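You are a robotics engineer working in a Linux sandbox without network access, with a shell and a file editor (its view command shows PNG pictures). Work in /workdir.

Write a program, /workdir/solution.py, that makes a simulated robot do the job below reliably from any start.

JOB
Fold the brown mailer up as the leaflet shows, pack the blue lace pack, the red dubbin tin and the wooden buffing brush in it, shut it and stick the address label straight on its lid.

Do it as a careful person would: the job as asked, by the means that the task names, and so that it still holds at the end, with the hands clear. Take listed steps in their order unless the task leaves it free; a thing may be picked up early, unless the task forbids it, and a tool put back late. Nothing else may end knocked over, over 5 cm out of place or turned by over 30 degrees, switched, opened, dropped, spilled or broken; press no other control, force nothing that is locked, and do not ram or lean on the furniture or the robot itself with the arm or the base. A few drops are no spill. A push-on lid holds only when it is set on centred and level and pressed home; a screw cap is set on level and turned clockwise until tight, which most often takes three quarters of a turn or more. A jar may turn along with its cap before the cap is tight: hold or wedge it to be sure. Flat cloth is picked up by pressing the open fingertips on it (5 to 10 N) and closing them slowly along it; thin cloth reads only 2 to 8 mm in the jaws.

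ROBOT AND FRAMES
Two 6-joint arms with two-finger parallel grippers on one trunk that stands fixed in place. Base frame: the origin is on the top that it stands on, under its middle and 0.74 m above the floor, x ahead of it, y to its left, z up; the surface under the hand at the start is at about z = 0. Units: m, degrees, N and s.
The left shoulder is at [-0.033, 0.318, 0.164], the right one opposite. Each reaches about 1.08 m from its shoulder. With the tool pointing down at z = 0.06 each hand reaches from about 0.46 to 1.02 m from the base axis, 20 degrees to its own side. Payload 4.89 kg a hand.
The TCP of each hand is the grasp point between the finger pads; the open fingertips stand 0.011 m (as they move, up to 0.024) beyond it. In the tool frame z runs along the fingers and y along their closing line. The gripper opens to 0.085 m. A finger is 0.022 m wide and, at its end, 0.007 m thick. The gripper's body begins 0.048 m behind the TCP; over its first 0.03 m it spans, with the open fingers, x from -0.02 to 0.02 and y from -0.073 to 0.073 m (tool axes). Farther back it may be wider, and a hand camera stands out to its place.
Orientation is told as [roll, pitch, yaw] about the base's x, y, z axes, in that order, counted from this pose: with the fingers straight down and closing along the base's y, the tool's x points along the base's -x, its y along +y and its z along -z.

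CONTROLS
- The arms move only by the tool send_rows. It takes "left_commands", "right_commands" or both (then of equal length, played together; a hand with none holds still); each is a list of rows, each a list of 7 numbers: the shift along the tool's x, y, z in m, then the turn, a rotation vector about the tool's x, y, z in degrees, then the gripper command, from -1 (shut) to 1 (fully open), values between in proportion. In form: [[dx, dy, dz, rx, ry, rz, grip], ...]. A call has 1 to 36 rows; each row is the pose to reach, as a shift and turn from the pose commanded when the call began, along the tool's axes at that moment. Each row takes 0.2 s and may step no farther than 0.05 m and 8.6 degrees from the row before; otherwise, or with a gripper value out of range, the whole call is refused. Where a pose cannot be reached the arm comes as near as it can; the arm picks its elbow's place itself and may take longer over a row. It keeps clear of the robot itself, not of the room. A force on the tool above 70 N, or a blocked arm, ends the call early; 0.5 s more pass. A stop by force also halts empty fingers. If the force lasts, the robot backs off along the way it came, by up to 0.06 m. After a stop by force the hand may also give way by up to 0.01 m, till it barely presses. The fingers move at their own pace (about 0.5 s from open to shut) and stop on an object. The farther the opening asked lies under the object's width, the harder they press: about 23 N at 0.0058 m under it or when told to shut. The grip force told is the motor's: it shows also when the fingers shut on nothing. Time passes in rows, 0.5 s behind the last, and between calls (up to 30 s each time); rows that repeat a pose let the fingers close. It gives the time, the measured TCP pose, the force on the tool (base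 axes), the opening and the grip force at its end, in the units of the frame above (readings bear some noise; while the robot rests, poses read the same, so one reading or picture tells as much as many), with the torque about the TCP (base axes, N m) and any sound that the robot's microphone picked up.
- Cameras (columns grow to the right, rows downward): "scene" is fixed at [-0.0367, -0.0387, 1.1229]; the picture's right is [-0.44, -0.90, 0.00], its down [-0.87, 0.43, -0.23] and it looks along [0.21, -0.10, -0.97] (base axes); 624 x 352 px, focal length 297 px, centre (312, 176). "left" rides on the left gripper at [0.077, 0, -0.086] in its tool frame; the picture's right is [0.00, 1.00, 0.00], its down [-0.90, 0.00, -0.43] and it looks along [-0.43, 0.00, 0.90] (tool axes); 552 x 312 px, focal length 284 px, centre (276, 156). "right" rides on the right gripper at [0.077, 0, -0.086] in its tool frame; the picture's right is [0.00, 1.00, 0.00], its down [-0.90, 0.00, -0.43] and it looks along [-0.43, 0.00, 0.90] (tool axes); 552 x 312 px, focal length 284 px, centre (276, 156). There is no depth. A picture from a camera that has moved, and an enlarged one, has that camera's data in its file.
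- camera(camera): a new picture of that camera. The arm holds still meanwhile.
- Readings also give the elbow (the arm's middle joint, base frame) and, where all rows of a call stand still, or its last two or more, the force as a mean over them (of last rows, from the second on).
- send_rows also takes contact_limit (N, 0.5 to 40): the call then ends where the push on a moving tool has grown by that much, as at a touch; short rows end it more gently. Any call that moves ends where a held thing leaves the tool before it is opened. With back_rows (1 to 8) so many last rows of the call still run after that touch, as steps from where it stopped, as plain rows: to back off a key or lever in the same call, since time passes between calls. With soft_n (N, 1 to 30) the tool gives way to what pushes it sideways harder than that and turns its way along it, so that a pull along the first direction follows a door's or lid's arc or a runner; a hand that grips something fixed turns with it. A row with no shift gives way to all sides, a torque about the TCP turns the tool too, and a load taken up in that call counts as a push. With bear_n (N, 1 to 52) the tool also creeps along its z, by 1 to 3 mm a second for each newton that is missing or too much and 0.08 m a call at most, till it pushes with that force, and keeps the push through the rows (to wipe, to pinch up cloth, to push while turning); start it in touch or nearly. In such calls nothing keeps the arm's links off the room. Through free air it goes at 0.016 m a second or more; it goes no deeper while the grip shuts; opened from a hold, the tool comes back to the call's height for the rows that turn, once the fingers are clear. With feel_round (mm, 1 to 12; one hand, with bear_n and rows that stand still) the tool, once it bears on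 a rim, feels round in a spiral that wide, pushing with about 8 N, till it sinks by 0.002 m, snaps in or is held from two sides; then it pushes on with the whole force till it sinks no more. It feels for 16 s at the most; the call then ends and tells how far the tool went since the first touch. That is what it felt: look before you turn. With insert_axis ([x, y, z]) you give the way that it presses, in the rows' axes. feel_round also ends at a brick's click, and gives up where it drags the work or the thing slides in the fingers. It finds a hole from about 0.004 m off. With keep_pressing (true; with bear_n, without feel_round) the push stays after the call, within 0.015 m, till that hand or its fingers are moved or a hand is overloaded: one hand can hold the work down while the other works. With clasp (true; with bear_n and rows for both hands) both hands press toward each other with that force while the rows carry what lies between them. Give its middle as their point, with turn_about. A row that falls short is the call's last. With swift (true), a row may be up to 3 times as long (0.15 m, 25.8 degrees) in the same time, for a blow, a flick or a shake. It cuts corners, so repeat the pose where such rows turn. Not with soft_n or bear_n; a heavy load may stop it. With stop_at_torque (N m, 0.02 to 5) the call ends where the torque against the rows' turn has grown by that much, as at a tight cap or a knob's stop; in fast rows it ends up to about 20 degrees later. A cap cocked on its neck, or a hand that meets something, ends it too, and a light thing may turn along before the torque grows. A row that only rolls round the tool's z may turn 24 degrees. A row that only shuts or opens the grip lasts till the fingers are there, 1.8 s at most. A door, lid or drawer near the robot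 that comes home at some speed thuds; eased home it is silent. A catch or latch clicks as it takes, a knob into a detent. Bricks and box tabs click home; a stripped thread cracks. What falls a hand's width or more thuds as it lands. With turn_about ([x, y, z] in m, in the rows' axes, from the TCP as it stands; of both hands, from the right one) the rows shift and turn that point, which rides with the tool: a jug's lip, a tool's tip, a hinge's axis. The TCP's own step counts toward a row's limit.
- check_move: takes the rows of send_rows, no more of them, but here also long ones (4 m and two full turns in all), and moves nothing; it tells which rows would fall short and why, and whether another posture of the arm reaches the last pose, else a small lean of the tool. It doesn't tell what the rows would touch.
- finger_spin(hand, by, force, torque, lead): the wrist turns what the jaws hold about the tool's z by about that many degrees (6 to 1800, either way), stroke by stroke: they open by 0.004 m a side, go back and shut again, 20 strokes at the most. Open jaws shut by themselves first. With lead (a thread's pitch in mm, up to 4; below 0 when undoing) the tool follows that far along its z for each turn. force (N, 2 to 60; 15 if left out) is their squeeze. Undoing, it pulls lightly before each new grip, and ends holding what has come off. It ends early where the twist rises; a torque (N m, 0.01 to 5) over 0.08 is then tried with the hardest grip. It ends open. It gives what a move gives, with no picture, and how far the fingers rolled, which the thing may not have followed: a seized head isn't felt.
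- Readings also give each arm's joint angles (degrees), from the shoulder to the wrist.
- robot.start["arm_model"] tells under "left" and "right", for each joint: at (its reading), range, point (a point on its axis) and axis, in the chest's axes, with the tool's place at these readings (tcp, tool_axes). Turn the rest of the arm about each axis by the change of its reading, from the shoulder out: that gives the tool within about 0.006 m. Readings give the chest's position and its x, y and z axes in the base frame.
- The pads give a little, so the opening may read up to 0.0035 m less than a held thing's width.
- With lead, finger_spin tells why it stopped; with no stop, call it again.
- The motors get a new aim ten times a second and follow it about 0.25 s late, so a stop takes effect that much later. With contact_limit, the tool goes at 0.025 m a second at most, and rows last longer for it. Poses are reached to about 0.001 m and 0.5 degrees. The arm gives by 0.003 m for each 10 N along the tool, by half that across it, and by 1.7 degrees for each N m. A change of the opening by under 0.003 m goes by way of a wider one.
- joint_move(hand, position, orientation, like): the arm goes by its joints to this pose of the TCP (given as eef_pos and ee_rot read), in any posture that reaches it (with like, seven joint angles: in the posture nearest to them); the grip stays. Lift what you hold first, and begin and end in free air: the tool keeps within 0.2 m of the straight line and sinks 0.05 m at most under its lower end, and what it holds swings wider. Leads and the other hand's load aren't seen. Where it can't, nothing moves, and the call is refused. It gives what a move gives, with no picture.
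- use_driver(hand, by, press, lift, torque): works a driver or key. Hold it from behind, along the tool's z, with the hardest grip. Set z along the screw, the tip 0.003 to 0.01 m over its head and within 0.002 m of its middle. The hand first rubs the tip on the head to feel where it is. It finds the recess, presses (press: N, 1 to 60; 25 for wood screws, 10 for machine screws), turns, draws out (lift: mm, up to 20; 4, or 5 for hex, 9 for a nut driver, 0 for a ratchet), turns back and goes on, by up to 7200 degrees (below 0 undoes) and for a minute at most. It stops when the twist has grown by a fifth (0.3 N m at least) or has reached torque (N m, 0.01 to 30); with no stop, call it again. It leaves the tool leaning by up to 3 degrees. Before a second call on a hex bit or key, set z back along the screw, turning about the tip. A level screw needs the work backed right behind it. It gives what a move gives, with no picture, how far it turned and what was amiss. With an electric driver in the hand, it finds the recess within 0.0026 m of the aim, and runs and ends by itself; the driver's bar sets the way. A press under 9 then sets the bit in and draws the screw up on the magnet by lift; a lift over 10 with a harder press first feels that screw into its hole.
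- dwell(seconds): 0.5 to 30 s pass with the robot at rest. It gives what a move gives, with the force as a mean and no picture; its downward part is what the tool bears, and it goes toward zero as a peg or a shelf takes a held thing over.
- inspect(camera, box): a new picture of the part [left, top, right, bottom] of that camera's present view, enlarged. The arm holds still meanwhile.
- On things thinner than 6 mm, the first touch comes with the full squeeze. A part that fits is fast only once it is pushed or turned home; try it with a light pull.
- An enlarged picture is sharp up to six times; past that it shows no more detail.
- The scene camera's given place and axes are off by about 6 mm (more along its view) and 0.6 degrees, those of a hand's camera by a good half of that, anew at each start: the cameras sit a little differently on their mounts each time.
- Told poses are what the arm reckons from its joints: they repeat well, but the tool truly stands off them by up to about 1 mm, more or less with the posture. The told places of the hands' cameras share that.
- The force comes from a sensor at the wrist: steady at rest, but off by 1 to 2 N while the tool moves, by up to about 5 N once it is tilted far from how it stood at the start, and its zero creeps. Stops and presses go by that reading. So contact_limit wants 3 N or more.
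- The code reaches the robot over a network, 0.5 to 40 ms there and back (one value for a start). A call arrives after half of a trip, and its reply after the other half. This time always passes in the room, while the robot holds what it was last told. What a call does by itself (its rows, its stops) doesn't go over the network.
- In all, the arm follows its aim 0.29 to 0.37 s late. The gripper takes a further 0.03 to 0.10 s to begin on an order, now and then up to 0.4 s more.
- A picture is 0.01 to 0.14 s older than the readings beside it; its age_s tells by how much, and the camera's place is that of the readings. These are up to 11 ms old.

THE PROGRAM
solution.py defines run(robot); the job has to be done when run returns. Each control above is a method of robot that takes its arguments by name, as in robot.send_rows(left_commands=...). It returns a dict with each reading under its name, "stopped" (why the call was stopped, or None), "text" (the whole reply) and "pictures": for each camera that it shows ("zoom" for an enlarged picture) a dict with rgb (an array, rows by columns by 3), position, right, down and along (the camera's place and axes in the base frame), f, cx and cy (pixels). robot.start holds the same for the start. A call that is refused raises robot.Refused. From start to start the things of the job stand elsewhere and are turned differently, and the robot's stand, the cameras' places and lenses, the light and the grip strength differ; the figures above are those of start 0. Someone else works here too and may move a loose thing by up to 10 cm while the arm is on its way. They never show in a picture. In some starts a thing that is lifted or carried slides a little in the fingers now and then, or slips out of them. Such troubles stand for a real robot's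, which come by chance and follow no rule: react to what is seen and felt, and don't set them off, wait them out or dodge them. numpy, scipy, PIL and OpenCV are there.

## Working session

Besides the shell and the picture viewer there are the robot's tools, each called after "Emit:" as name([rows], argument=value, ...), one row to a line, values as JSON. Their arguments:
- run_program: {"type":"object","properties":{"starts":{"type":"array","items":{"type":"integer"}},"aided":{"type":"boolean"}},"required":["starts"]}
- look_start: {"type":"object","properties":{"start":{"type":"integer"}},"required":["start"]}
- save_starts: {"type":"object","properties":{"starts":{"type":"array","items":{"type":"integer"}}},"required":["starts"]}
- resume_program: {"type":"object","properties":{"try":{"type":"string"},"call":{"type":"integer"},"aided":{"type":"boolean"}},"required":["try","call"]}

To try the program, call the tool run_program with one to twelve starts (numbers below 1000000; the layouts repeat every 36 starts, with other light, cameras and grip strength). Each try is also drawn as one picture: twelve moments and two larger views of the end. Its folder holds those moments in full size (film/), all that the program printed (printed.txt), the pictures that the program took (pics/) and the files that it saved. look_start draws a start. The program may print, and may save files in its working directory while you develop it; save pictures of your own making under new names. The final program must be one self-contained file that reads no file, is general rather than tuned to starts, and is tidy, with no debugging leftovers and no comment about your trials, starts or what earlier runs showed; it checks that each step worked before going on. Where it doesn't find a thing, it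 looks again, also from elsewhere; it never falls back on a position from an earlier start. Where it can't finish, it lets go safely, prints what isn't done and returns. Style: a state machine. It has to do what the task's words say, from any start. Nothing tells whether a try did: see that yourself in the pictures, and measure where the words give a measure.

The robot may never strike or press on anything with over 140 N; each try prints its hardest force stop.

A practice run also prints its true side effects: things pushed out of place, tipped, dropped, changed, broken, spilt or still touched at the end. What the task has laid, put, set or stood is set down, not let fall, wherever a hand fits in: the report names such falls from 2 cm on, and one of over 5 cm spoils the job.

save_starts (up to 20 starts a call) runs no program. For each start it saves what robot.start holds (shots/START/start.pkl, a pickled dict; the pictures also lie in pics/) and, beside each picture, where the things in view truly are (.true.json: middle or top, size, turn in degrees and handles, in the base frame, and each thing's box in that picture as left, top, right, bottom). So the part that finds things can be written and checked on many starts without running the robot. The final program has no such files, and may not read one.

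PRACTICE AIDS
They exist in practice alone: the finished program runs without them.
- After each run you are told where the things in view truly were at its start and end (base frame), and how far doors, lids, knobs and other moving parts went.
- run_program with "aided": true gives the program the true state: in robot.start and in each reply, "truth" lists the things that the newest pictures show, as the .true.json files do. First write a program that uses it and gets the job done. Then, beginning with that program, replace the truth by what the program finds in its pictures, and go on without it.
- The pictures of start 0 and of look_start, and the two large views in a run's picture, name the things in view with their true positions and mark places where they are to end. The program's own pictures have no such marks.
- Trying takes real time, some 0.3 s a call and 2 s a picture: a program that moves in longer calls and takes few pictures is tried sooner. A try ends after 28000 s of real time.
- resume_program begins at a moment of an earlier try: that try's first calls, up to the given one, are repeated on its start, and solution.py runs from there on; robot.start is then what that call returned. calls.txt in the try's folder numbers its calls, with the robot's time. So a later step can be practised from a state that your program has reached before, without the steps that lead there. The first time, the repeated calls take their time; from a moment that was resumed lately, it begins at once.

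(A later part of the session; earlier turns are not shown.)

```bash
cd /workdir && ls -la . src dev runs | head -100 && wc -l src/*.py dev/*.py
```

```text
.:
total 88
drwxr-xr-x  8 agent agent  4096 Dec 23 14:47 .
drwxr-xr-x 22 root  root   4096 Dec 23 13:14 ..
drwxr-xr-x  2 agent agent  4096 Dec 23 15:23 dev
drwxr-xr-x  2 agent agent  4096 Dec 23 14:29 pics
drwxr-xr-x 27 agent agent  4096 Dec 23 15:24 runs
drwxr-xr-x 38 agent agent  4096 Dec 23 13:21 shots
-rw-r--r--  1 agent agent 48483 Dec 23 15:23 solution.py
drwxr-xr-x  2 agent agent  4096 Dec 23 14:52 src
drwxr-xr-x  3 agent agent  4096 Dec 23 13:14 start0

dev:
total 14308
drwxr-xr-x 2 agent agent    4096 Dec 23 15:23 .
drwxr-xr-x 8 agent agent    4096 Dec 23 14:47 ..
-rw-r--r-- 1 agent agent    3415 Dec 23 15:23 aid.py
-rwxr-xr-x 1 agent agent     259 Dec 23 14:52 build.sh
-rw-r--r-- 1 agent agent    3603 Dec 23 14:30 col.py
-rw-r--r-- 1 agent agent     275 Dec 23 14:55 ed.py
-rw-r--r-- 1 agent agent    3784 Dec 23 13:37 exp.py
-rw-r--r-- 1 agent agent    1483 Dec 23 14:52 fake.py
-rw-r--r-- 1 agent agent    2543 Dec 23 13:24 kin.py
-rw-r--r-- 1 agent agent    1121 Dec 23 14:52 layouts.py
-rw-r--r-- 1 agent agent   47996 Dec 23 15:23 lib.py
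-rwxr-xr-x 1 agent agent      67 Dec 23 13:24 mk.sh
-rw-r--r-- 1 agent agent     445 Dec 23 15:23 mont.py
-rw-r--r-- 1 agent agent    1385 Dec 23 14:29 ortho.py
-rw-r--r-- 1 agent agent 8478663 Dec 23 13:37 probe.pkl
-rw-r--r-- 1 agent agent 6064520 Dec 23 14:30 probe2.pkl
-rw-r--r-- 1 agent agent    1637 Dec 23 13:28 t1.py

runs:
total 108
drwxr-xr-x 27 agent agent 4096 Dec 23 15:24 .
drwxr-xr-x  8 agent agent 4096 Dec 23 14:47 ..
drwxr-xr-x  4 agent agent 4096 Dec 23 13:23 003_start26
drwxr-xr-x  4 agent agent 4096 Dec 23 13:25 004_start3
drwxr-xr-x  4 agent agent 4096 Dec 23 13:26 005_start0
drwxr-xr-x  4 agent agent 4096 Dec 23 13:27 005_start3
drwxr-xr-x  4 agent agent 4096 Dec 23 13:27 006_start28
drwxr-xr-x  4 agent agent 4096 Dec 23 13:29 007_start28
drwxr-xr-x  4 agent agent 4096 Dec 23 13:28 007_start31
drwxr-xr-x  4 agent agent 4096 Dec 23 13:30 008_start31
drwxr-xr-x  4 agent agent 4096 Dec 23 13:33 009_start28
drwxr-xr-x  4 agent agent 4096 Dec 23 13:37 009_start8
drwxr-xr-x  4 agent agent 4096 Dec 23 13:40 010_start28
drwxr-xr-x  3 agent agent 4096 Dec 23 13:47 011_start28
drwxr-xr-x  3 agent agent 4096 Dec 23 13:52 012_start28
drwxr-xr-x  3 agent agent 4096 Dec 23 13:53 013_start28
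drwxr-xr-x  3 agent agent 4096 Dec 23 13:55 014_start28
drwxr-xr-x  3 agent agent 4096 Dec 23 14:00 015_start28
drwxr-xr-x  3 agent agent 4096 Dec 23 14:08 016_start28
drwxr-xr-x  4 agent agent 4096 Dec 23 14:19 017_start26
drwxr-xr-x  4 agent agent 4096 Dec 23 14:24 017_start8
drwxr-xr-x  4 agent agent 4096 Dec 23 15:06 018_start1
drwxr-xr-x  3 agent agent 4096 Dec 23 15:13 019_start1
drwxr-xr-x  3 agent agent 4096 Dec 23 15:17 020_start1
drwxr-xr-x  3 agent agent 4096 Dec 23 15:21 021_start1
drwxr-xr-x  3 agent agent 4096 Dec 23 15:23 022_start1
drwxr-xr-x  4 agent agent 4096 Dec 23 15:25 023_start1

src:
total 64
drwxr-xr-x 2 agent agent  4096 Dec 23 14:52 .
drwxr-xr-x 8 agent agent  4096 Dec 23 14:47 ..
-rw-r--r-- 1 agent agent  7823 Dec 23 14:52 a_geom.py
-rw-r--r-- 1 agent agent  3993 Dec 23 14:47 b_mailer.py
-rw-r--r-- 1 agent agent  8450 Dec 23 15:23 c_strokes.py
-rw-r--r-- 1 agent agent 13997 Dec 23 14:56 d_plan.py
-rw-r--r-- 1 agent agent  4995 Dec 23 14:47 e_rig.py
-rw-r--r-- 1 agent agent  5323 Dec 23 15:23 g_job.py
   203 src/a_geom.py
    94 src/b_mailer.py
   167 src/c_strokes.py
   276 src/d_plan.py
   101 src/e_rig.py
   131 src/g_job.py
    86 dev/aid.py
    54 dev/col.py
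     4 dev/ed.py
    97 dev/exp.py
    32 dev/fake.py
    80 dev/kin.py
    16 dev/layouts.py
  1058 dev/lib.py
     6 dev/mont.py
    24 dev/ortho.py
    32 dev/t1.py
  2461 total
```

```bash
cd /workdir && cat src/a_geom.py src/b_mailer.py
```

```text
"""Fold the mailer, pack the three goods, shut it and stick the label on.

Lengths are in mm and angles in degrees, except in the calls to the robot.
The mailer's frame has its origin under the middle of its floor, x to its
right and y toward its lid.
"""
import itertools

import cv2
import numpy as np
from scipy import ndimage, sparse
from scipy.optimize import least_squares
from scipy.sparse.csgraph import dijkstra
from scipy.spatial.transform import Rotation


class Trouble(Exception):
    """A step did not go as it should."""


# --------------------------------------------------------------------------
# Poses
# --------------------------------------------------------------------------

X, Y, Z = np.eye(3)
DOWN = np.diag([-1.0, 1.0, -1.0])
FLIP_X = np.diag([-1.0, 1.0, 1.0, 1.0])
FLIP_Y = np.diag([1.0, -1.0, 1.0, 1.0])


def sin(degrees):
    return np.sin(np.radians(degrees))


def cos(degrees):
    return np.cos(np.radians(degrees))


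def atan2(y, x):
    return np.degrees(np.arctan2(y, x))


def wrap(degrees, period=360.0):
    return (degrees + period / 2) % period - period / 2


def norm(v):
    return np.sqrt(np.einsum("...i,...i", v, v))


def heading(degrees):
    return np.array([cos(degrees), sin(degrees), 0.0])


def rot(axis, degrees):
    """Rotation matrices about one unit axis."""
    cross = np.cross(np.eye(3), axis)
    angle = np.asarray(degrees, float)[..., None, None]
    return np.eye(3) + sin(angle) * cross + (1 - cos(angle)) * (cross @ cross)


def pose(place=(0, 0, 0), axes=np.eye(3)):
    T = np.zeros(np.broadcast_shapes(np.shape(place)[:-1], np.shape(axes)[:-2]) + (4, 4))
    T[..., :3, :3], T[..., :3, 3], T[..., 3, 3] = axes, place, 1
    return T


def lying(x, y, yaw, z=0.0):
    """The pose of something level."""
    return pose(np.stack(np.broadcast_arrays(x, y, z), -1), rot(Z, yaw))


def spot_of(T):
    """x, y and yaw of something level."""
    return np.array([T[0, 3], T[1, 3], atan2(T[1, 0], T[0, 0])])


def hinge(point, axis, degrees):
    """A turn about an axis through a point."""
    R = rot(axis, degrees)
    return pose(point - R @ np.asarray(point, float), R)


inv = np.linalg.inv


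def apply(T, points):
    points = np.asarray(points, float)
    if points.ndim == 1:
        return T[..., :3, :3] @ points + T[..., :3, 3]
    return points @ np.swapaxes(T[..., :3, :3], -1, -2) + T[..., None, :3, 3]


def shifted(T, shift):
    return pose(shift) @ T


def turn_between(A, B):
    return Rotation.from_matrix(A[:3, :3].T @ B[:3, :3]).as_rotvec(degrees=True)


def blend(A, B, share):
    turn = Rotation.from_rotvec(share * turn_between(A, B), degrees=True).as_matrix()
    return pose(A[:3, 3] + share * (B[:3, 3] - A[:3, 3]), A[:3, :3] @ turn)


# --------------------------------------------------------------------------
# The arms
# --------------------------------------------------------------------------

HANDS = ("left", "right")
OTHER = {"left": "right", "right": "left"}
OPEN = 85.0
SHOULDER = np.array([60.0, -420.0, 164.0])  # the left arm mirrors the right one
UPPER_ARM, FOREARM, WRIST_ASIDE, WRIST, HAND = 425.0, 392.0, 134.0, 100.0, 242.0
JOINT_RANGE = np.array([[-165, 165], [-60, 108], [18, 160], [-60, 200], [18, 162], [-171, 171]], float)

# The arm as a chain of balls, from its foot to its fingertips.
ARM_RADII = np.array([66] * 3 + [60] * 2 + [52] * 5 + [57] * 3 + [42] * 6 + [42] * 5
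                     + [42, 42, 41, 40, 40, 39, 34, 20, 13, 24] + [21, 22, 16, 12] * 2, float)
FOOT, TRUNK, FOREARM_BALLS = slice(0, 3), slice(0, 10), slice(13, 18)
MOVING, LINKS, WRIST_ON, GRIPPER = slice(3, None), slice(3, 28), slice(19, None), slice(28, None)


def finger_length(gap):
    """How far the fingertips stand beyond the TCP at this opening."""
    return 24.2 - 57 * (0.996 - np.sqrt(1 - (np.asarray(gap) / 114 - 0.0906) ** 2))


def tool(tip, camera, lean=0.0, toward=0.0, gap=0.0):
    """The TCP pose with the fingertips at tip, the camera on the side of the
    heading `camera`, and the hand leaning toward the heading `toward`."""
    axes = rot(heading(toward + 90), lean) @ rot(Z, camera - 180) @ DOWN
    return pose(np.asarray(tip, float) - finger_length(gap) * axes[:, 2], axes)


def joints(hand, T):
    """Joint angles for TCP poses; NaN where the arm does not reach."""
    if hand == "left":
        T = FLIP_Y @ T @ FLIP_Y
    wrist = T[..., :3, 3] - HAND * T[..., :3, 2] - SHOULDER
    with np.errstate(invalid="ignore"):
        out = np.sqrt(wrist[..., 0] ** 2 + wrist[..., 1] ** 2 - WRIST_ASIDE ** 2)
        q1 = wrap(atan2(wrist[..., 1], wrist[..., 0]) - atan2(WRIST_ASIDE, out))
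        axes = rot(Z, -q1) @ T[..., :3, :3]
        q5 = np.degrees(np.arccos(-axes[..., 1, 2]))
        pitch = atan2(-axes[..., 0, 2], -axes[..., 2, 2])
        r, h = out - WRIST * cos(pitch), wrist[..., 2] + WRIST * sin(pitch)
        q3 = np.degrees(np.arccos((r * r + h * h - UPPER_ARM ** 2 - FOREARM ** 2) / (2 * UPPER_ARM * FOREARM)))
        q2 = atan2(r, h) - atan2(FOREARM * sin(q3), UPPER_ARM + FOREARM * cos(q3))
        roll = np.swapaxes(rot(Y, pitch) @ rot(X, q5 - 90) @ DOWN, -1, -2) @ axes
        q = np.stack([q1, q2, q3, wrap(q2 + q3 - pitch - 100) + 100, q5, atan2(roll[..., 1, 0], roll[..., 0, 0])], -1)
        within = ((q > JOINT_RANGE[:, 0]) & (q < JOINT_RANGE[:, 1])).all(-1) & (out > 70)
    return np.where(within[..., None], q, np.nan)


def arm_shape(hand, q, gap):
    """The TCP poses and the middles of the arm's balls at these joint angles."""
    swing = rot(Z, q[..., 0])
    aside = swing @ Y
    upper, fore = swing @ rot(Y, q[..., 1]) @ Z, swing @ rot(Y, q[..., 1] + q[..., 2]) @ Z
    pitched = swing @ rot(Y, q[..., 1] + q[..., 2] - q[..., 3])
    ahead = pitched @ X
    axes = pitched @ rot(X, q[..., 4] - 90) @ DOWN @ rot(Z, q[..., 5])
    elbow = SHOULDER + UPPER_ARM * upper + 7 * aside
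    wrist = elbow + FOREARM * fore + 127 * aside
    tcp = wrist + WRIST * ahead + HAND * axes[..., 2]
    balls = [SHOULDER + z * Z + 0 * aside for z in (-120, -50, 15)]
    balls += [SHOULDER + d * aside for d in (80, 155)]
    balls += [SHOULDER + 138 * aside + d * upper for d in (75, 145, 215, 285, 355)]
    balls += [elbow + d * aside for d in (140, 80, 15)]
    balls += [elbow + d * fore for d in (60, 115, 170, 225, 280, 335)]
    balls += [wrist - d * aside for d in (147, 100, 50)] + [wrist + d * ahead for d in (-8, 45)]
    half, tip = np.asarray(gap)[..., None] / 2, finger_length(gap)[..., None]
    local = [(0, 0, z) for z in (-262, -235, -205, -175, -140, -105, -72)]
    local += [(81, 0, -94), (55, 0, -110), (-42, 0, -93)]
    for s in (1, -1):
        local += [(0, s * (43 + 0.24 * half), -66), (0, s * (30 + 0.56 * half), -35),
                  (0, s * (half + 8), tip - 32), (0, s * (half + 3), tip - 11)]
    balls += [tcp + x * axes[..., 0] + y * axes[..., 1] + z * axes[..., 2] for x, y, z in local]
    T, balls = pose(tcp, axes), np.stack(balls, -2).astype(np.float32)
    if hand == "left":
        T, balls = FLIP_Y @ T @ FLIP_Y, balls * np.float32([1, -1, 1])
    return T, balls


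def ball_gap(a, a_radii, b, b_radii):
    """The least distance between two sets of balls."""
    square = (a * a).sum(-1)[..., :, None] + (b * b).sum(-1)[..., None, :] - 2 * a @ np.swapaxes(b, -1, -2)
    return (np.sqrt(np.abs(square)) - np.float32(a_radii[:, None] + b_radii)).min((-1, -2))


def arms_gap(a, b):
    return ball_gap(a, ARM_RADII, b, ARM_RADII)


def own_gap(balls):
    """How far an arm is from where the robot would stop it short of itself."""
    return np.minimum(*(ball_gap(balls[..., a, :], ARM_RADII[a], balls[..., b, :], ARM_RADII[b]) - keep
                        for a, b, keep in ((TRUNK, WRIST_ON, 26), (FOREARM_BALLS, GRIPPER, 10))))


PARKED = {"left": tool((416, 407, 360), 180), "right": tool((416, -407, 360), 180)}


# --------------------------------------------------------------------------
# The mailer
# --------------------------------------------------------------------------

CARD = 3.0
SIDES = {"right": 1, "left": -1}


def both_halves(points):
    return points + [(-x, y) for x, y in points[::-1]]


def make_panels():
    """name: (parent, nearest point of its crease, outline) on the flat blank."""
    panels = {
        "floor": (None, None, both_halves([(103.3, -58.9), (103.3, 58.9)])),
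        "front wall": ("floor", (0, -58.9), both_halves([(100, -135.5), (100, -58.9)])),
        "back wall": ("floor", (0, 58.9), both_halves([(100, 58.9), (100, 136.1)])),
        "lid": ("back wall", (0, 136.1), both_halves([(93, 136.1), (93, 250.5)])),
        "tuck flap": ("lid", (0, 250.5), both_halves([(88, 250.5), (88, 298), (85, 309.5), (76.5, 318), (65, 321)])),
    }
    ear = [(100, 61), (151, 61), (154, 65), (154, 117), (130, 131), (100, 133)]
    right = {
        "front ear": ("front wall", 100, [(x, -y) for x, y in ear[::-1]]),
        "back ear": ("back wall", 100, ear),
        "outer wall": ("floor", 103.3, [(103.3, -60), (180.3, -60), (180.3, 60), (103.3, 60)]),
        "wall top": ("outer wall", 180.3, [(180.3, -56.5), (187, -56.5), (187, 56.5), (180.3, 56.5)]),
        "inner wall": ("wall top", 187, [(187, -56.2), (260, -53), (260, 53), (187, 56.2)]),
        "lid wing": ("lid", 92.3, [(92.3, 138), (104, 139), (118, 144), (130, 152), (145, 167), (160, 187),
                                   (160.5, 220), (92.3, 243)]),
    }
    for side, s in SIDES.items():
        for name, (parent, crease, outline) in right.items():
            parent = parent if parent not in right else f"{side} {parent}"
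            panels[f"{side} {name}"] = (parent, (s * crease, 0), [(s * x, y) for x, y in outline[::s]])
    return {name: (parent, crease, np.array([(x, y, CARD / 2) for x, y in outline]))
            for name, (parent, crease, outline) in panels.items()}


PANELS = make_panels()


def panel_poses(folds):
    """Where the folds (name: degrees) take each panel of the flat blank."""
    poses = {}
    for name, (parent, crease, _) in PANELS.items():
        poses[name] = poses.get(parent, np.eye(4))
        if folds.get(name):
            axis = np.sign([crease[1], -crease[0], 0])
            poses[name] = poses[name] @ hinge((*crease, CARD / 2), axis, folds[name])
    return poses


def along_outline(corners, spacing):
    """Points round a polygon, its corners among them."""
    ends = np.roll(corners, -1, 0)
    return np.vstack([np.linspace(a, b, int(norm(b - a) // spacing) + 1, endpoint=False)
                      for a, b in zip(corners, ends)])


def mailer_rim(folds):
    points = np.vstack([apply(T, along_outline(PANELS[name][2], 30)) for name, T in panel_poses(folds).items()])
    return points[np.unique(np.round(points / 12), axis=0, return_index=True)[1]]


class Box:
    """A block between two corners of its own frame."""

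    def __init__(self, frame, low, high):
        low, high = np.array(low, float), np.array(high, float)
        self.frame, self.half = frame @ pose((low + high) / 2), np.float32((high - low) / 2)
        self.inward = np.float32(inv(self.frame))

    def distance(self, points):
        local = points.reshape(-1, 3) @ self.inward[:3, :3].T + self.inward[:3, 3]
        return norm(np.maximum(np.abs(local) - self.half, 0)).reshape(points.shape[:-1])

    def corners(self):
        return apply(self.frame, np.array(list(itertools.product((-1, 1), repeat=3))) * self.half)


def mailer_boxes(frame, folds):
    return [Box(frame @ T, PANELS[name][2].min(0) - 1.5 * Z, PANELS[name][2].max(0) + 1.5 * Z)
            for name, T in panel_poses(folds).items()]


def box_gap(boxes, balls, radii):
    """The least distance between blocks and a set of balls."""
    gap = np.full(balls.shape[:-2], np.inf)
    for box in boxes:
        gap = np.minimum(gap, (box.distance(balls) - radii).min(-1))
    return gap
```

```bash
cd /workdir && cat src/c_strokes.py src/d_plan.py
```

```text
# --------------------------------------------------------------------------
# What the hands do, in the mailer's frame
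# --------------------------------------------------------------------------

class Stroke:
    """One hand's way through a step: named legs, each a list of (pose, finger gap).
    It begins and ends in free air. `bears` lists where it needs the table under it."""

    def __init__(self, cost=0.0, bears=(), **legs):
        self.cost, self.bears, self.legs = cost, np.reshape(bears, (-1, 3)), legs

    def keys(self, names=None):
        return [key for name, leg in self.legs.items() if names is None or name in names for key in leg]

    def changed(self, before, after=np.eye(4), cost=0.0):
        legs = {name: [(before @ T @ after, gap) for T, gap in leg] for name, leg in self.legs.items()}
        return Stroke(self.cost + cost, apply(before, self.bears), **legs)

    def on_side(self, s):
        """This stroke, laid out for the right side, on side s."""
        return self if s > 0 else self.changed(FLIP_X, FLIP_Y)

    def either_way(self, cost=0.0):
        """This stroke, and the same with the camera on the other side."""
        return [self, self.changed(np.eye(4), lying(0, 0, 180), cost)]


class Step:
    """The ways to do a step: strokes for the working hand and, for each job of the
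    other hand, its strokes and the legs of the work that it lasts through.
    `shapes` are the folds that the mailer goes through, by (leg, key) of the work."""

    def __init__(self, work, shapes, **helps):
        self.work, self.shapes, self.helps = work, shapes, helps


def key(tip, camera, lean=0.0, toward=0.0, gap=0.0):
    return tool(tip, camera, lean, toward, gap), gap


def presses(x, y, camera, z=CARD, gap=OPEN, above=100.0, cost=0.0):
    """Fingertips pressed on the card."""
    over, near, on = (key((x, y, h), camera, gap=gap) for h in (above, z + 8, z))
    return Stroke(cost, (x, y, 0), come=[over, near], on=[on], leave=[near, over]).either_way()


def pinches(x, y, camera, roll=None):
    """An upright wall taken from above; `roll` tips the mailer up by it."""
    over, down = key((x, y, 105), camera, gap=50), key((x, y, 42), camera, gap=50)
    legs = dict(come=[over, down], shut=[(down[0], 0.0)])
    if roll is not None:
        legs["tip"] = [(roll @ down[0], 0.0)]
    return Stroke(**legs, leave=[down, over]).either_way()


def front_pinches(xs, raised=0):
    """The front wall taken from above, to tip the mailer's side `raised` off the table."""
    roll = hinge((-150 * raised, 0, 0), Y, -7 * raised) if raised else None
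    return [stroke for x in xs for stroke in pinches(x, -58.9, 0, roll)]


def under_panel(crease, outward, angle, radius, below):
    """A point on the outer side of a panel that is folded up by angle."""
    along, up = cos(angle) * outward + sin(angle) * Z, cos(angle) * Z - sin(angle) * outward
    return np.asarray(crease, float) + radius * along - below * up


def front_wall_step(folds):
    """One fingertip lifts the edge a little by friction and hands it over to the flank of the
    other. Both then fold the wall well past upright, so that it springs back to nearly upright."""
    def flanks(first, second):
        """The hand with its two fingers' leading corners at these (y, z)."""
        (y, z), (dy, dz) = np.add(first, second) / 2, np.subtract(first, second)
        turn = rot(Z, atan2(dy, 56)) @ rot(Y, -atan2(dz, 56))
        return pose((55, y, z), turn) @ tool((0, -11, 0), 270, gap=50), 50.0

    def level(y, z):
        return flanks((y, z), (y, z))

    def behind(angle, radius=58):
        return level(*under_panel((0, -58.9, 1.5), -Y, angle, radius, 1.5)[1:])

    edge = -135.5
    stroke = Stroke(
        come=[flanks((edge - 8, z), (edge - 15, z + 1)) for z in (45, 6)],
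        on=[flanks((edge - 8, 0), (edge - 15, 1))],
        lift=[flanks((edge + a, za), (edge + b, zb)) for a, za, b, zb in
              ((-5, 0, -12, 1), (5, 0, -2, 1), (5, 0, -2, 1), (5, 4, -2, 1), (5, 9, -2, 1), (5, 9, 5, 1),
               (-1, 9, 7, 1), (0, 9, 8, 9))],
        fold=[level(-58.9 - 70 * cos(a) - 1.5 * sin(a), 75 * sin(a) - 7) for a in (15, 25, 35, 45, 55, 65)]
        + [behind(a) for a in (75, 90, 105, 120, 132, 143)],
        leave=[behind(a) for a in (120, 95, 70, 55)] + [behind(58, 115)])
    work = [s.on_side(side) for side in (1, -1) for s in stroke.either_way()]
    hold = [s for x in (-45, 45) for s in presses(x, 36, 90, above=45)]
    shapes = {("fold", 1): {**folds, "front wall": 20}, ("leave", -1): {**folds, "front wall": 77}}
    return Step(work, shapes, hold=(hold, None))


def back_wall_step(folds, s):
    """One hand tips the blank, the other gets under a corner of the tuck flap and
    swings the back wall and the lid well past upright."""
    def at(angle, x, radius, toward, lean=50):
        return key(under_panel((x, 58.9, 1.5), Y, angle, radius, 9), toward - 90, lean, toward)

    work = []
    for toward in (15, 50, 85):
        out, late = heading(toward), max(toward, 60)
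        tip = np.array([65, 296, 8.0]) + 7 * out
        x, radius = tip[0], tip[1] - 58.9
        work += Stroke(
            come=[key(tip + d * out + h * Z, toward - 90, 50, toward) for d, h in ((45, 40), (40, 0), (0, 0))],
            rest=[at(5, x, radius, toward)],
            fold=[at(a, x - a / 8, radius - a / 8, toward + (late - toward) * a / 75) for a in (15, 30, 45, 60, 75)]
            + [at(a, 55, r, late) for a, r in ((90, 200), (103, 165), (116, 140), (130, 135), (143, 135))],
            leave=[at(a, 55, r, late) for a, r in ((120, 140), (100, 170), (85, 215), (70, 245), (66, 300))],
        ).either_way()
    hold = [stroke for side in (1, -1) for stroke in presses(222 * side, 0, 90 - 90 * side, above=45)[:1]]
    shapes = {moment: {**folds, "back wall": a} for moment, a in
              ((("fold", 0), 15), (("fold", 2), 45), (("fold", 5), 90), (("fold", 7), 116), (("fold", 9), 140),
               (("leave", -1), 77))}
    return Step([w.on_side(s) for w in work], shapes,
                tip=(front_pinches((-45, 45), s), ("come", "rest")), hold=(hold, None))


def ear_step(folds, side, end):
    """A leaning finger sweeps the ear round, low down, nearly flat on its wall."""
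    def at(angle, radius, toward, z=18):
        half_finger = 11 * abs(cos(angle + toward)) + 5 * abs(sin(angle + toward))
        tip = np.array([100, 61, z]) + radius * heading(-angle) + (1.5 + half_finger) * heading(90 - angle)
        return key(tip, toward - 90, 45, toward)

    stroke = Stroke(
        come=[key((200, 110, 50), -75, 45, 15), key((143, 95, 18), -75, 45, 15)],
        fold=[at(0, 43, 15), at(20, 41, 12), at(45, 36, 5), at(70, 34, 0), at(95, 34, -5), at(120, 34, -15),
              at(145, 36, -25), at(165, 38, -30), at(182, 38, -30)],
        leave=[at(140, 36, -22), at(100, 34, -8), at(60, 36, 0), key((185, 10, 50), -90, 45, 0)])
    if end == "front":
        stroke = stroke.changed(pose(2 * Y) @ FLIP_Y, FLIP_Y)
    s = SIDES[side]
    return Step([w.on_side(s) for w in stroke.either_way(30 * (end == "back"))], {("come", 0): folds},
                hold=(front_pinches((-45 * s, -70 * s)), None))


def side_step(folds, side):
    """One hand tips the mailer. The other gets under the side flap, raises it, rolls
    the inner wall over with one finger and squeezes it home against the outer wall."""
    def raising(angle, radius, lean):
        return key(under_panel((103.3, -10, 1.5), X, angle, radius, 8), 270, lean, 0)

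    def rolling(angle, outer):
        x, z = 96.6 - 48 * sin(angle) + 1.5 * cos(angle), 78.5 + 48 * cos(angle) + 1.5 * sin(angle)
        return key(((x + outer) / 2, 0, z), 270, gap=outer - x)

    home = rolling(180, 105)
    stroke = Stroke(
        come=[key((x, -10, z), 270, 45, 0) for x, z in ((295, 50), (285, 9), (243, 9))],
        rest=[raising(14, 140, 45)],
        lift=[raising(a, 143 - a / 5, 55 - a / 2) for a in (28, 42, 56, 70, 84, 96)],
        roll=[rolling(25, 105), rolling(50, 112), rolling(75, 112), rolling(95, 109)]
        + [rolling(a, 106) for a in (115, 135, 150, 165)] + [home],
        squeeze=[(home[0], 0.0)],
        leave=[(home[0], 35.0), key((100, 0, 110), 270, gap=35)])
    s = SIDES[side]
    shapes = {("lift", k): {**folds, f"{side} outer wall": a} for k, a in ((0, 20), (2, 56), (5, 90))}
    return Step([stroke.on_side(s)], shapes, tip=(front_pinches((-40 * s, -65 * s), s), None))


# --------------------------------------------------------------------------
# Planning
# --------------------------------------------------------------------------

TIGHT, ROOMY = 6.0, 30.0  # the least clearance taken, and one beyond which more is no better
MAST = [Box(np.eye(4), (-48, -48, 0), (48, 48, 70)), Box(np.eye(4), (-95, -32, 65), (85, 32, 118)),
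        Box(pose((0, 0, 100), rot(Y, -9.6)), (-22, -22, 0), (22, 22, 1000))]
CEILING = 720.0


class Room:
    """What is known of the things on the table."""

    def __init__(self):
        self.mailer, self.folds = None, {}
        self.blocks = {}  # name: Box
        self.table = [-np.inf, np.inf]  # x of its edges

    def arm_gap(self, balls, ignore=()):
        """An arm's distance from itself, the table and all that stands on it but the mailer."""
        boxes = MAST + [box for name, box in self.blocks.items() if name not in ignore]
        heights, radii = balls[..., LINKS, 2], ARM_RADII[LINKS]
        gap = np.minimum(own_gap(balls), box_gap(boxes, balls[..., MOVING, :], ARM_RADII[MOVING]))
        gap = np.minimum(gap, np.minimum(heights - radii, CEILING - heights - radii).min(-1))
        return np.nan_to_num(gap, nan=-np.inf)

    def travel_gap(self, hand, q, gap, other, load=None):
        """The clearance of an arm on its way, with a load (balls in the tool's frame, radius)."""
        T, balls = arm_shape(hand, q, gap)
        boxes = [] if self.mailer is None else mailer_boxes(self.mailer, self.folds)
        moving, radii = balls[..., MOVING, :], ARM_RADII[MOVING]
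        clear = np.minimum(self.arm_gap(balls), arms_gap(balls, other))
        clear = np.minimum(clear, np.minimum(box_gap(boxes, moving, radii), (moving[..., 2] - radii).min(-1)))
        if load is not None:
            held, radii = np.float32(apply(T, load[0])), np.full(len(load[0]), load[1])
            boxes += MAST + list(self.blocks.values())
            for each in (box_gap(boxes, held, radii), ball_gap(held, radii, other, ARM_RADII),
                         ball_gap(held, radii, balls[..., :19, :], ARM_RADII[:19]), (held[..., 2] - radii).min(-1)):
                clear = np.minimum(clear, each)
        return clear

    def on_table(self, frames, points, margin):
        x = apply(frames, points)[..., 0]
        return ((x > self.table[0] + margin) & (x < self.table[1] - margin)).all(-1)

    def mailer_gap(self, frames, folds):
        """For the mailer at each of these frames: its clearance, and how much of
        it lies flat in the slit under the robot's feet."""
        rim = mailer_rim(folds)
        points = np.float32(apply(frames, rim))
        feet = np.minimum(np.hypot(points[..., 0] - SHOULDER[0], np.abs(points[..., 1]) + SHOULDER[1]) - 70,
                          np.min([box.distance(points) for box in MAST], 0))
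        gap = box_gap(self.blocks.values(), points, 0)
        raised = rim[:, 2] > 2 * CARD
        if raised.any():
            gap = np.minimum(gap, feet[..., raised].min(-1))
        steady = self.on_table(frames, rim.mean(0)[None], 45) & self.on_table(frames, np.zeros((1, 3)), 15)
        return np.where(steady, gap, -np.inf), (feet <= 5).mean(-1)


def stroke_balls(room, hand, frames, keys, boxes=(), ignore=()):
    """An arm's balls along keys, given in each of these frames, and its least clearance.
    The blocks `boxes`, given in the same frame as the keys, count for all but the gripper."""
    q = joints(hand, frames[:, None] @ np.array([T for T, _ in keys]))
    reached = np.isfinite(q).all((1, 2)) & (np.abs(np.diff(q, axis=1)) < 100).all((1, 2))
    balls = np.zeros(q.shape[:2] + (len(ARM_RADII), 3), np.float32)
    clear = np.full(len(frames), -np.inf)
    if reached.any():
        balls[reached] = arm_shape(hand, q[reached], np.array([gap for _, gap in keys]))[1]
        local = np.float32(apply(inv(frames[reached])[:, None], balls[reached][..., LINKS, :]))
        clear[reached] = np.minimum(room.arm_gap(balls[reached], ignore),
                                    box_gap(boxes, local, ARM_RADII[LINKS])).min(1)
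    return balls, clear


def thinned(keys):
    """The keys that differ enough from the one before to be worth checking."""
    kept = keys[:1]
    for T, gap in keys[1:]:
        if norm(apply(T, [(0, 0, 0), (80, 0, -HAND)]) - apply(kept[-1][0], [(0, 0, 0), (80, 0, -HAND)])).max() > 25:
            kept.append((T, gap))
    return kept + keys[-1:]


def cramp(clear, least):
    """The cost of a small clearance, in mm of dragging."""
    return np.where(clear >= least, 12 * np.maximum(ROOMY - np.maximum(clear, least), 0), np.inf)


def standing_boxes(shapes):
    boxes = [box for folds in shapes for box in mailer_boxes(np.eye(4), folds) if box.corners()[:, 2].max() > 30]
    return list({box.frame.round(1).tobytes(): box for box in boxes}.values())


def rate_step(room, steps, frames, least):
    """For the mailer at each frame: the cost of the best way among these steps,
    and that way as (working hand, {job: stroke})."""
    best, ways = np.full(len(frames), np.inf), [None] * len(frames)
    for step in steps:
        boxes, before = standing_boxes(step.shapes.values()), standing_boxes([room.folds])
        moments = {moment: standing_boxes([folds]) for moment, folds in step.shapes.items()}
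        gaps, buried = zip(*(room.mailer_gap(frames, folds) for folds in step.shapes.values()))
        place_cost = cramp(np.min(gaps, 0), least) / 2 + 1500 * np.max(buried, 0)
        for hand, work in itertools.product(HANDS, step.work):
            cost = np.where(room.on_table(frames, work.bears, 8), place_cost + work.cost, np.inf)
            index = np.flatnonzero(cost < best)
            balls, clear = stroke_balls(room, hand, frames[index], thinned(work.keys()), before)
            for (leg, k), then in moments.items():
                fits = clear >= least
                at_key = stroke_balls(room, hand, frames[index[fits]], [work.legs[leg][k]], then)[1]
                clear[fits] = np.minimum(clear[fits], at_key)
            if not step.helps:
                clear = np.minimum(clear, arms_gap(balls, parked_balls(OTHER[hand])).min(1))
            cost = cost[index] + cramp(clear, least)
            promising = cost < best[index]
            index, cost, balls = index[promising], cost[promising], balls[promising]
            if not len(index):
                continue
            picks = {}
            for job, (strokes, during) in step.helps.items():
                near = balls if during is None else stroke_balls(room, hand, frames[index], work.keys(during))[0]
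                costs = []
                for stroke in strokes:
                    held, clear = stroke_balls(room, OTHER[hand], frames[index], stroke.keys()[:-1],
                                               boxes if during is None else before)
                    fits = (clear >= least) & room.on_table(frames[index], stroke.bears, 20)
                    clear[~fits] = -np.inf
                    for k in range(int(during is None), held.shape[1] - 1):
                        clear[fits] = np.minimum(clear[fits], arms_gap(near[fits], held[fits, k, None]).min(1))
                    costs.append(cramp(clear, least) + stroke.cost)
                picks[job] = [strokes[k] for k in np.argmin(costs, 0)]
                cost = cost + np.min(costs, 0)
            for k in np.flatnonzero(cost < best[index]):
                best[index[k]] = cost[k]
                ways[index[k]] = (hand, {"work": work, **{job: picks[job][k] for job in picks}})
    return best, ways


def parked_balls(hand):
    return arm_shape(hand, joints(hand, PARKED[hand]), OPEN)[1]


def in_parts(function, frames, size=1500):
    return np.concatenate([function(frames[k:k + size]) for k in range(0, len(frames), size)], -1)


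class DragMap:
    """Where the mailer can be dragged from where it lies, with which grips, at what cost."""

    CELL = np.array([20.0, 20.0, 12.0])
    WEIGHT = np.array([1.0, 1.0, 2.5])
    NEW_GRIP = 200.0

    def __init__(self, room, strokes):
        self.room, self.grips = room, list(itertools.product(HANDS, strokes))
        self.boxes = standing_boxes([room.folds])
        here = spot_of(room.mailer)
        low, high = np.minimum(here[:2], (100, -450)) - 60, np.maximum(here[:2], (480, 450)) + 60
        first = np.append(np.floor((low - here[:2]) / self.CELL[:2]), 0).astype(int)
        shape = (*np.ceil((high - low) / self.CELL[:2]).astype(int) + 1, round(360 / self.CELL[2]))
        cells = np.indices(shape).reshape(3, -1).T
        spots = here + (cells + first) * self.CELL
        gap, buried = in_parts(lambda f: np.array(room.mailer_gap(f, room.folds)), lying(*spots.T))
        start = np.ravel_multi_index(-first, shape)
        self.least = float(np.clip(gap[start] - 1, 0, 14))
        free = gap >= self.least
        free[start] = True
        start, cells, self.spots = free[:start].sum(), cells[free], spots[free]
        toll = (1 + 6 * buried + np.clip(ROOMY - gap, 0, ROOMY) / 10)[free]
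        held = np.array([in_parts(lambda f: self.grip_fits(grip, f), lying(*self.spots.T)) for grip in self.grips])

        # Layer 0 of the graph is the mailer let go of; each grip has a layer above it.
        count = len(cells)
        number = np.full(np.add(shape, (1, 1, 0)), -1)
        number[tuple(cells.T)] = np.arange(count)
        layer, cell = np.nonzero(held)
        edges = [(cell, (layer + 1) * count + cell, np.full(len(cell), self.NEW_GRIP / 2))]
        for move in list(itertools.product((-1, 0, 1), repeat=3))[:13]:
            beside = number[tuple(((cells + move) % number.shape).T)]
            layer, cell = np.nonzero(held & held[:, beside] & (beside >= 0))
            length = norm(move * self.CELL * self.WEIGHT) * (toll[cell] + toll[beside[cell]]) / 2
            edges.append(((layer + 1) * count + cell, (layer + 1) * count + beside[cell], length))
        a, b, length = map(np.concatenate, zip(*edges))
        graph = sparse.csr_matrix((length, (a, b)), ((len(self.grips) + 1) * count,) * 2)
        cost, self.before = dijkstra(graph, False, start, True)
        self.cost = cost[:count]

    def grip_fits(self, grip, frames):
        hand, stroke = grip
        balls, clear = stroke_balls(self.room, hand, frames, stroke.legs["come"], self.boxes)
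        fits = (clear > 12) & self.room.on_table(frames, stroke.bears, 35)
        fits[fits] = arms_gap(balls[fits], parked_balls(OTHER[hand])).min(1) > 12
        return fits

    def hauls(self, goal):
        """The way to a cell as a list of (hand, stroke, frames of the mailer)."""
        nodes = [goal]
        while self.before[nodes[-1]] >= 0:
            nodes.append(self.before[nodes[-1]])
        hauls = []
        for layer, group in itertools.groupby(nodes[::-1], lambda node: node // len(self.spots)):
            if layer:
                spots = self.spots[np.array(list(group)) % len(self.spots)]
                spots[:, 2] = np.unwrap(spots[:, 2], period=360)
                spots[1:-1] = (spots[:-2] + 2 * spots[1:-1] + spots[2:]) / 4
                hauls.append((*self.grips[layer - 1], lying(*spots.T)))
        return hauls


def plan_step(room, steps, grips, content=250.0):
    """Returns the hauls that bring the mailer to where one of the steps can be done,
    and the way to do it there. It stays where it is if that costs under `content`."""
    cost, ways = rate_step(room, steps, room.mailer[None], TIGHT)
    best, goal, way = cost[0], None, ways[0]
    if best < content:
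        return [], way
    drags = DragMap(room, grips)
    order = np.argsort(drags.cost)[1:np.isfinite(drags.cost).sum()]
    for k in range(0, len(order), 200):
        cells = order[k:k + 200]
        if drags.cost[cells[0]] / 2 >= best:
            break
        cost, ways = rate_step(room, steps, lying(*drags.spots[cells].T), TIGHT + 4)
        cost += drags.cost[cells] / 2
        if cost.min() < best:
            best, goal, way = cost.min(), cells[cost.argmin()], ways[cost.argmin()]
    if way is None:
        raise Trouble("there is no room for the hands")
    return ([] if goal is None else drags.hauls(goal)), way


def joint_line(a, b):
    return np.linspace(a, b, int((np.abs(b - a) / (2, 2, 2, 4, 4, 7)).max()) + 2)


def find_route(gap_at, start, goal):
    """Joint angles from start to goal that keep clear, by two trees grown toward each other."""
    ends = np.array([start, goal])
    end_gaps = gap_at(ends)
    scale = np.array([1, 1, 1, 0.6, 0.6, 0.25])

    def clear_part(a, b):
        line = joint_line(a, b)
        wanted = np.minimum((end_gaps - 2 + 0.5 * norm((line[:, None] - ends) * scale)).min(1), 22)
        return line[:np.argmin(np.append(gap_at(line) >= wanted, False))]

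    def joined(a, b):
        return len(clear_part(a, b)) == len(joint_line(a, b))

    def grow(tree, target):
        branch = min(tree, key=lambda each: norm((each[-1] - target) * scale))
        part = clear_part(branch[-1], target)
        if len(part) > 1:
            tree.append(branch + [part[-1]])
        return len(part) > 1

    chance = np.random.default_rng(0)
    trees = [[start]], [[goal]]
    for attempt in range(1500):
        if joined(trees[0][-1][-1], trees[1][-1][-1]):
            break
        spread = min(10 + attempt / 2, 50) * chance.normal(size=6)
        target = np.clip(start + chance.uniform() * (goal - start) + spread - (0, 10, 5, 0, 0, 0), *JOINT_RANGE.T)
        if grow(trees[attempt % 2], target):
            grow(trees[1 - attempt % 2], trees[attempt % 2][-1][-1])
    else:
        raise Trouble("the arm finds no clear way")
    corners = trees[0][-1] + trees[1][-1][::-1]
    route = np.vstack([joint_line(a, b) for a, b in zip(corners, corners[1:])])
    for _ in range(60 * (len(corners) > 2)):
        i, j = np.sort(chance.integers(len(route), size=2))
        if joined(route[i], route[j]):
            route = np.vstack([route[:i], joint_line(route[i], route[j]), route[j + 1:]])
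    return route
```

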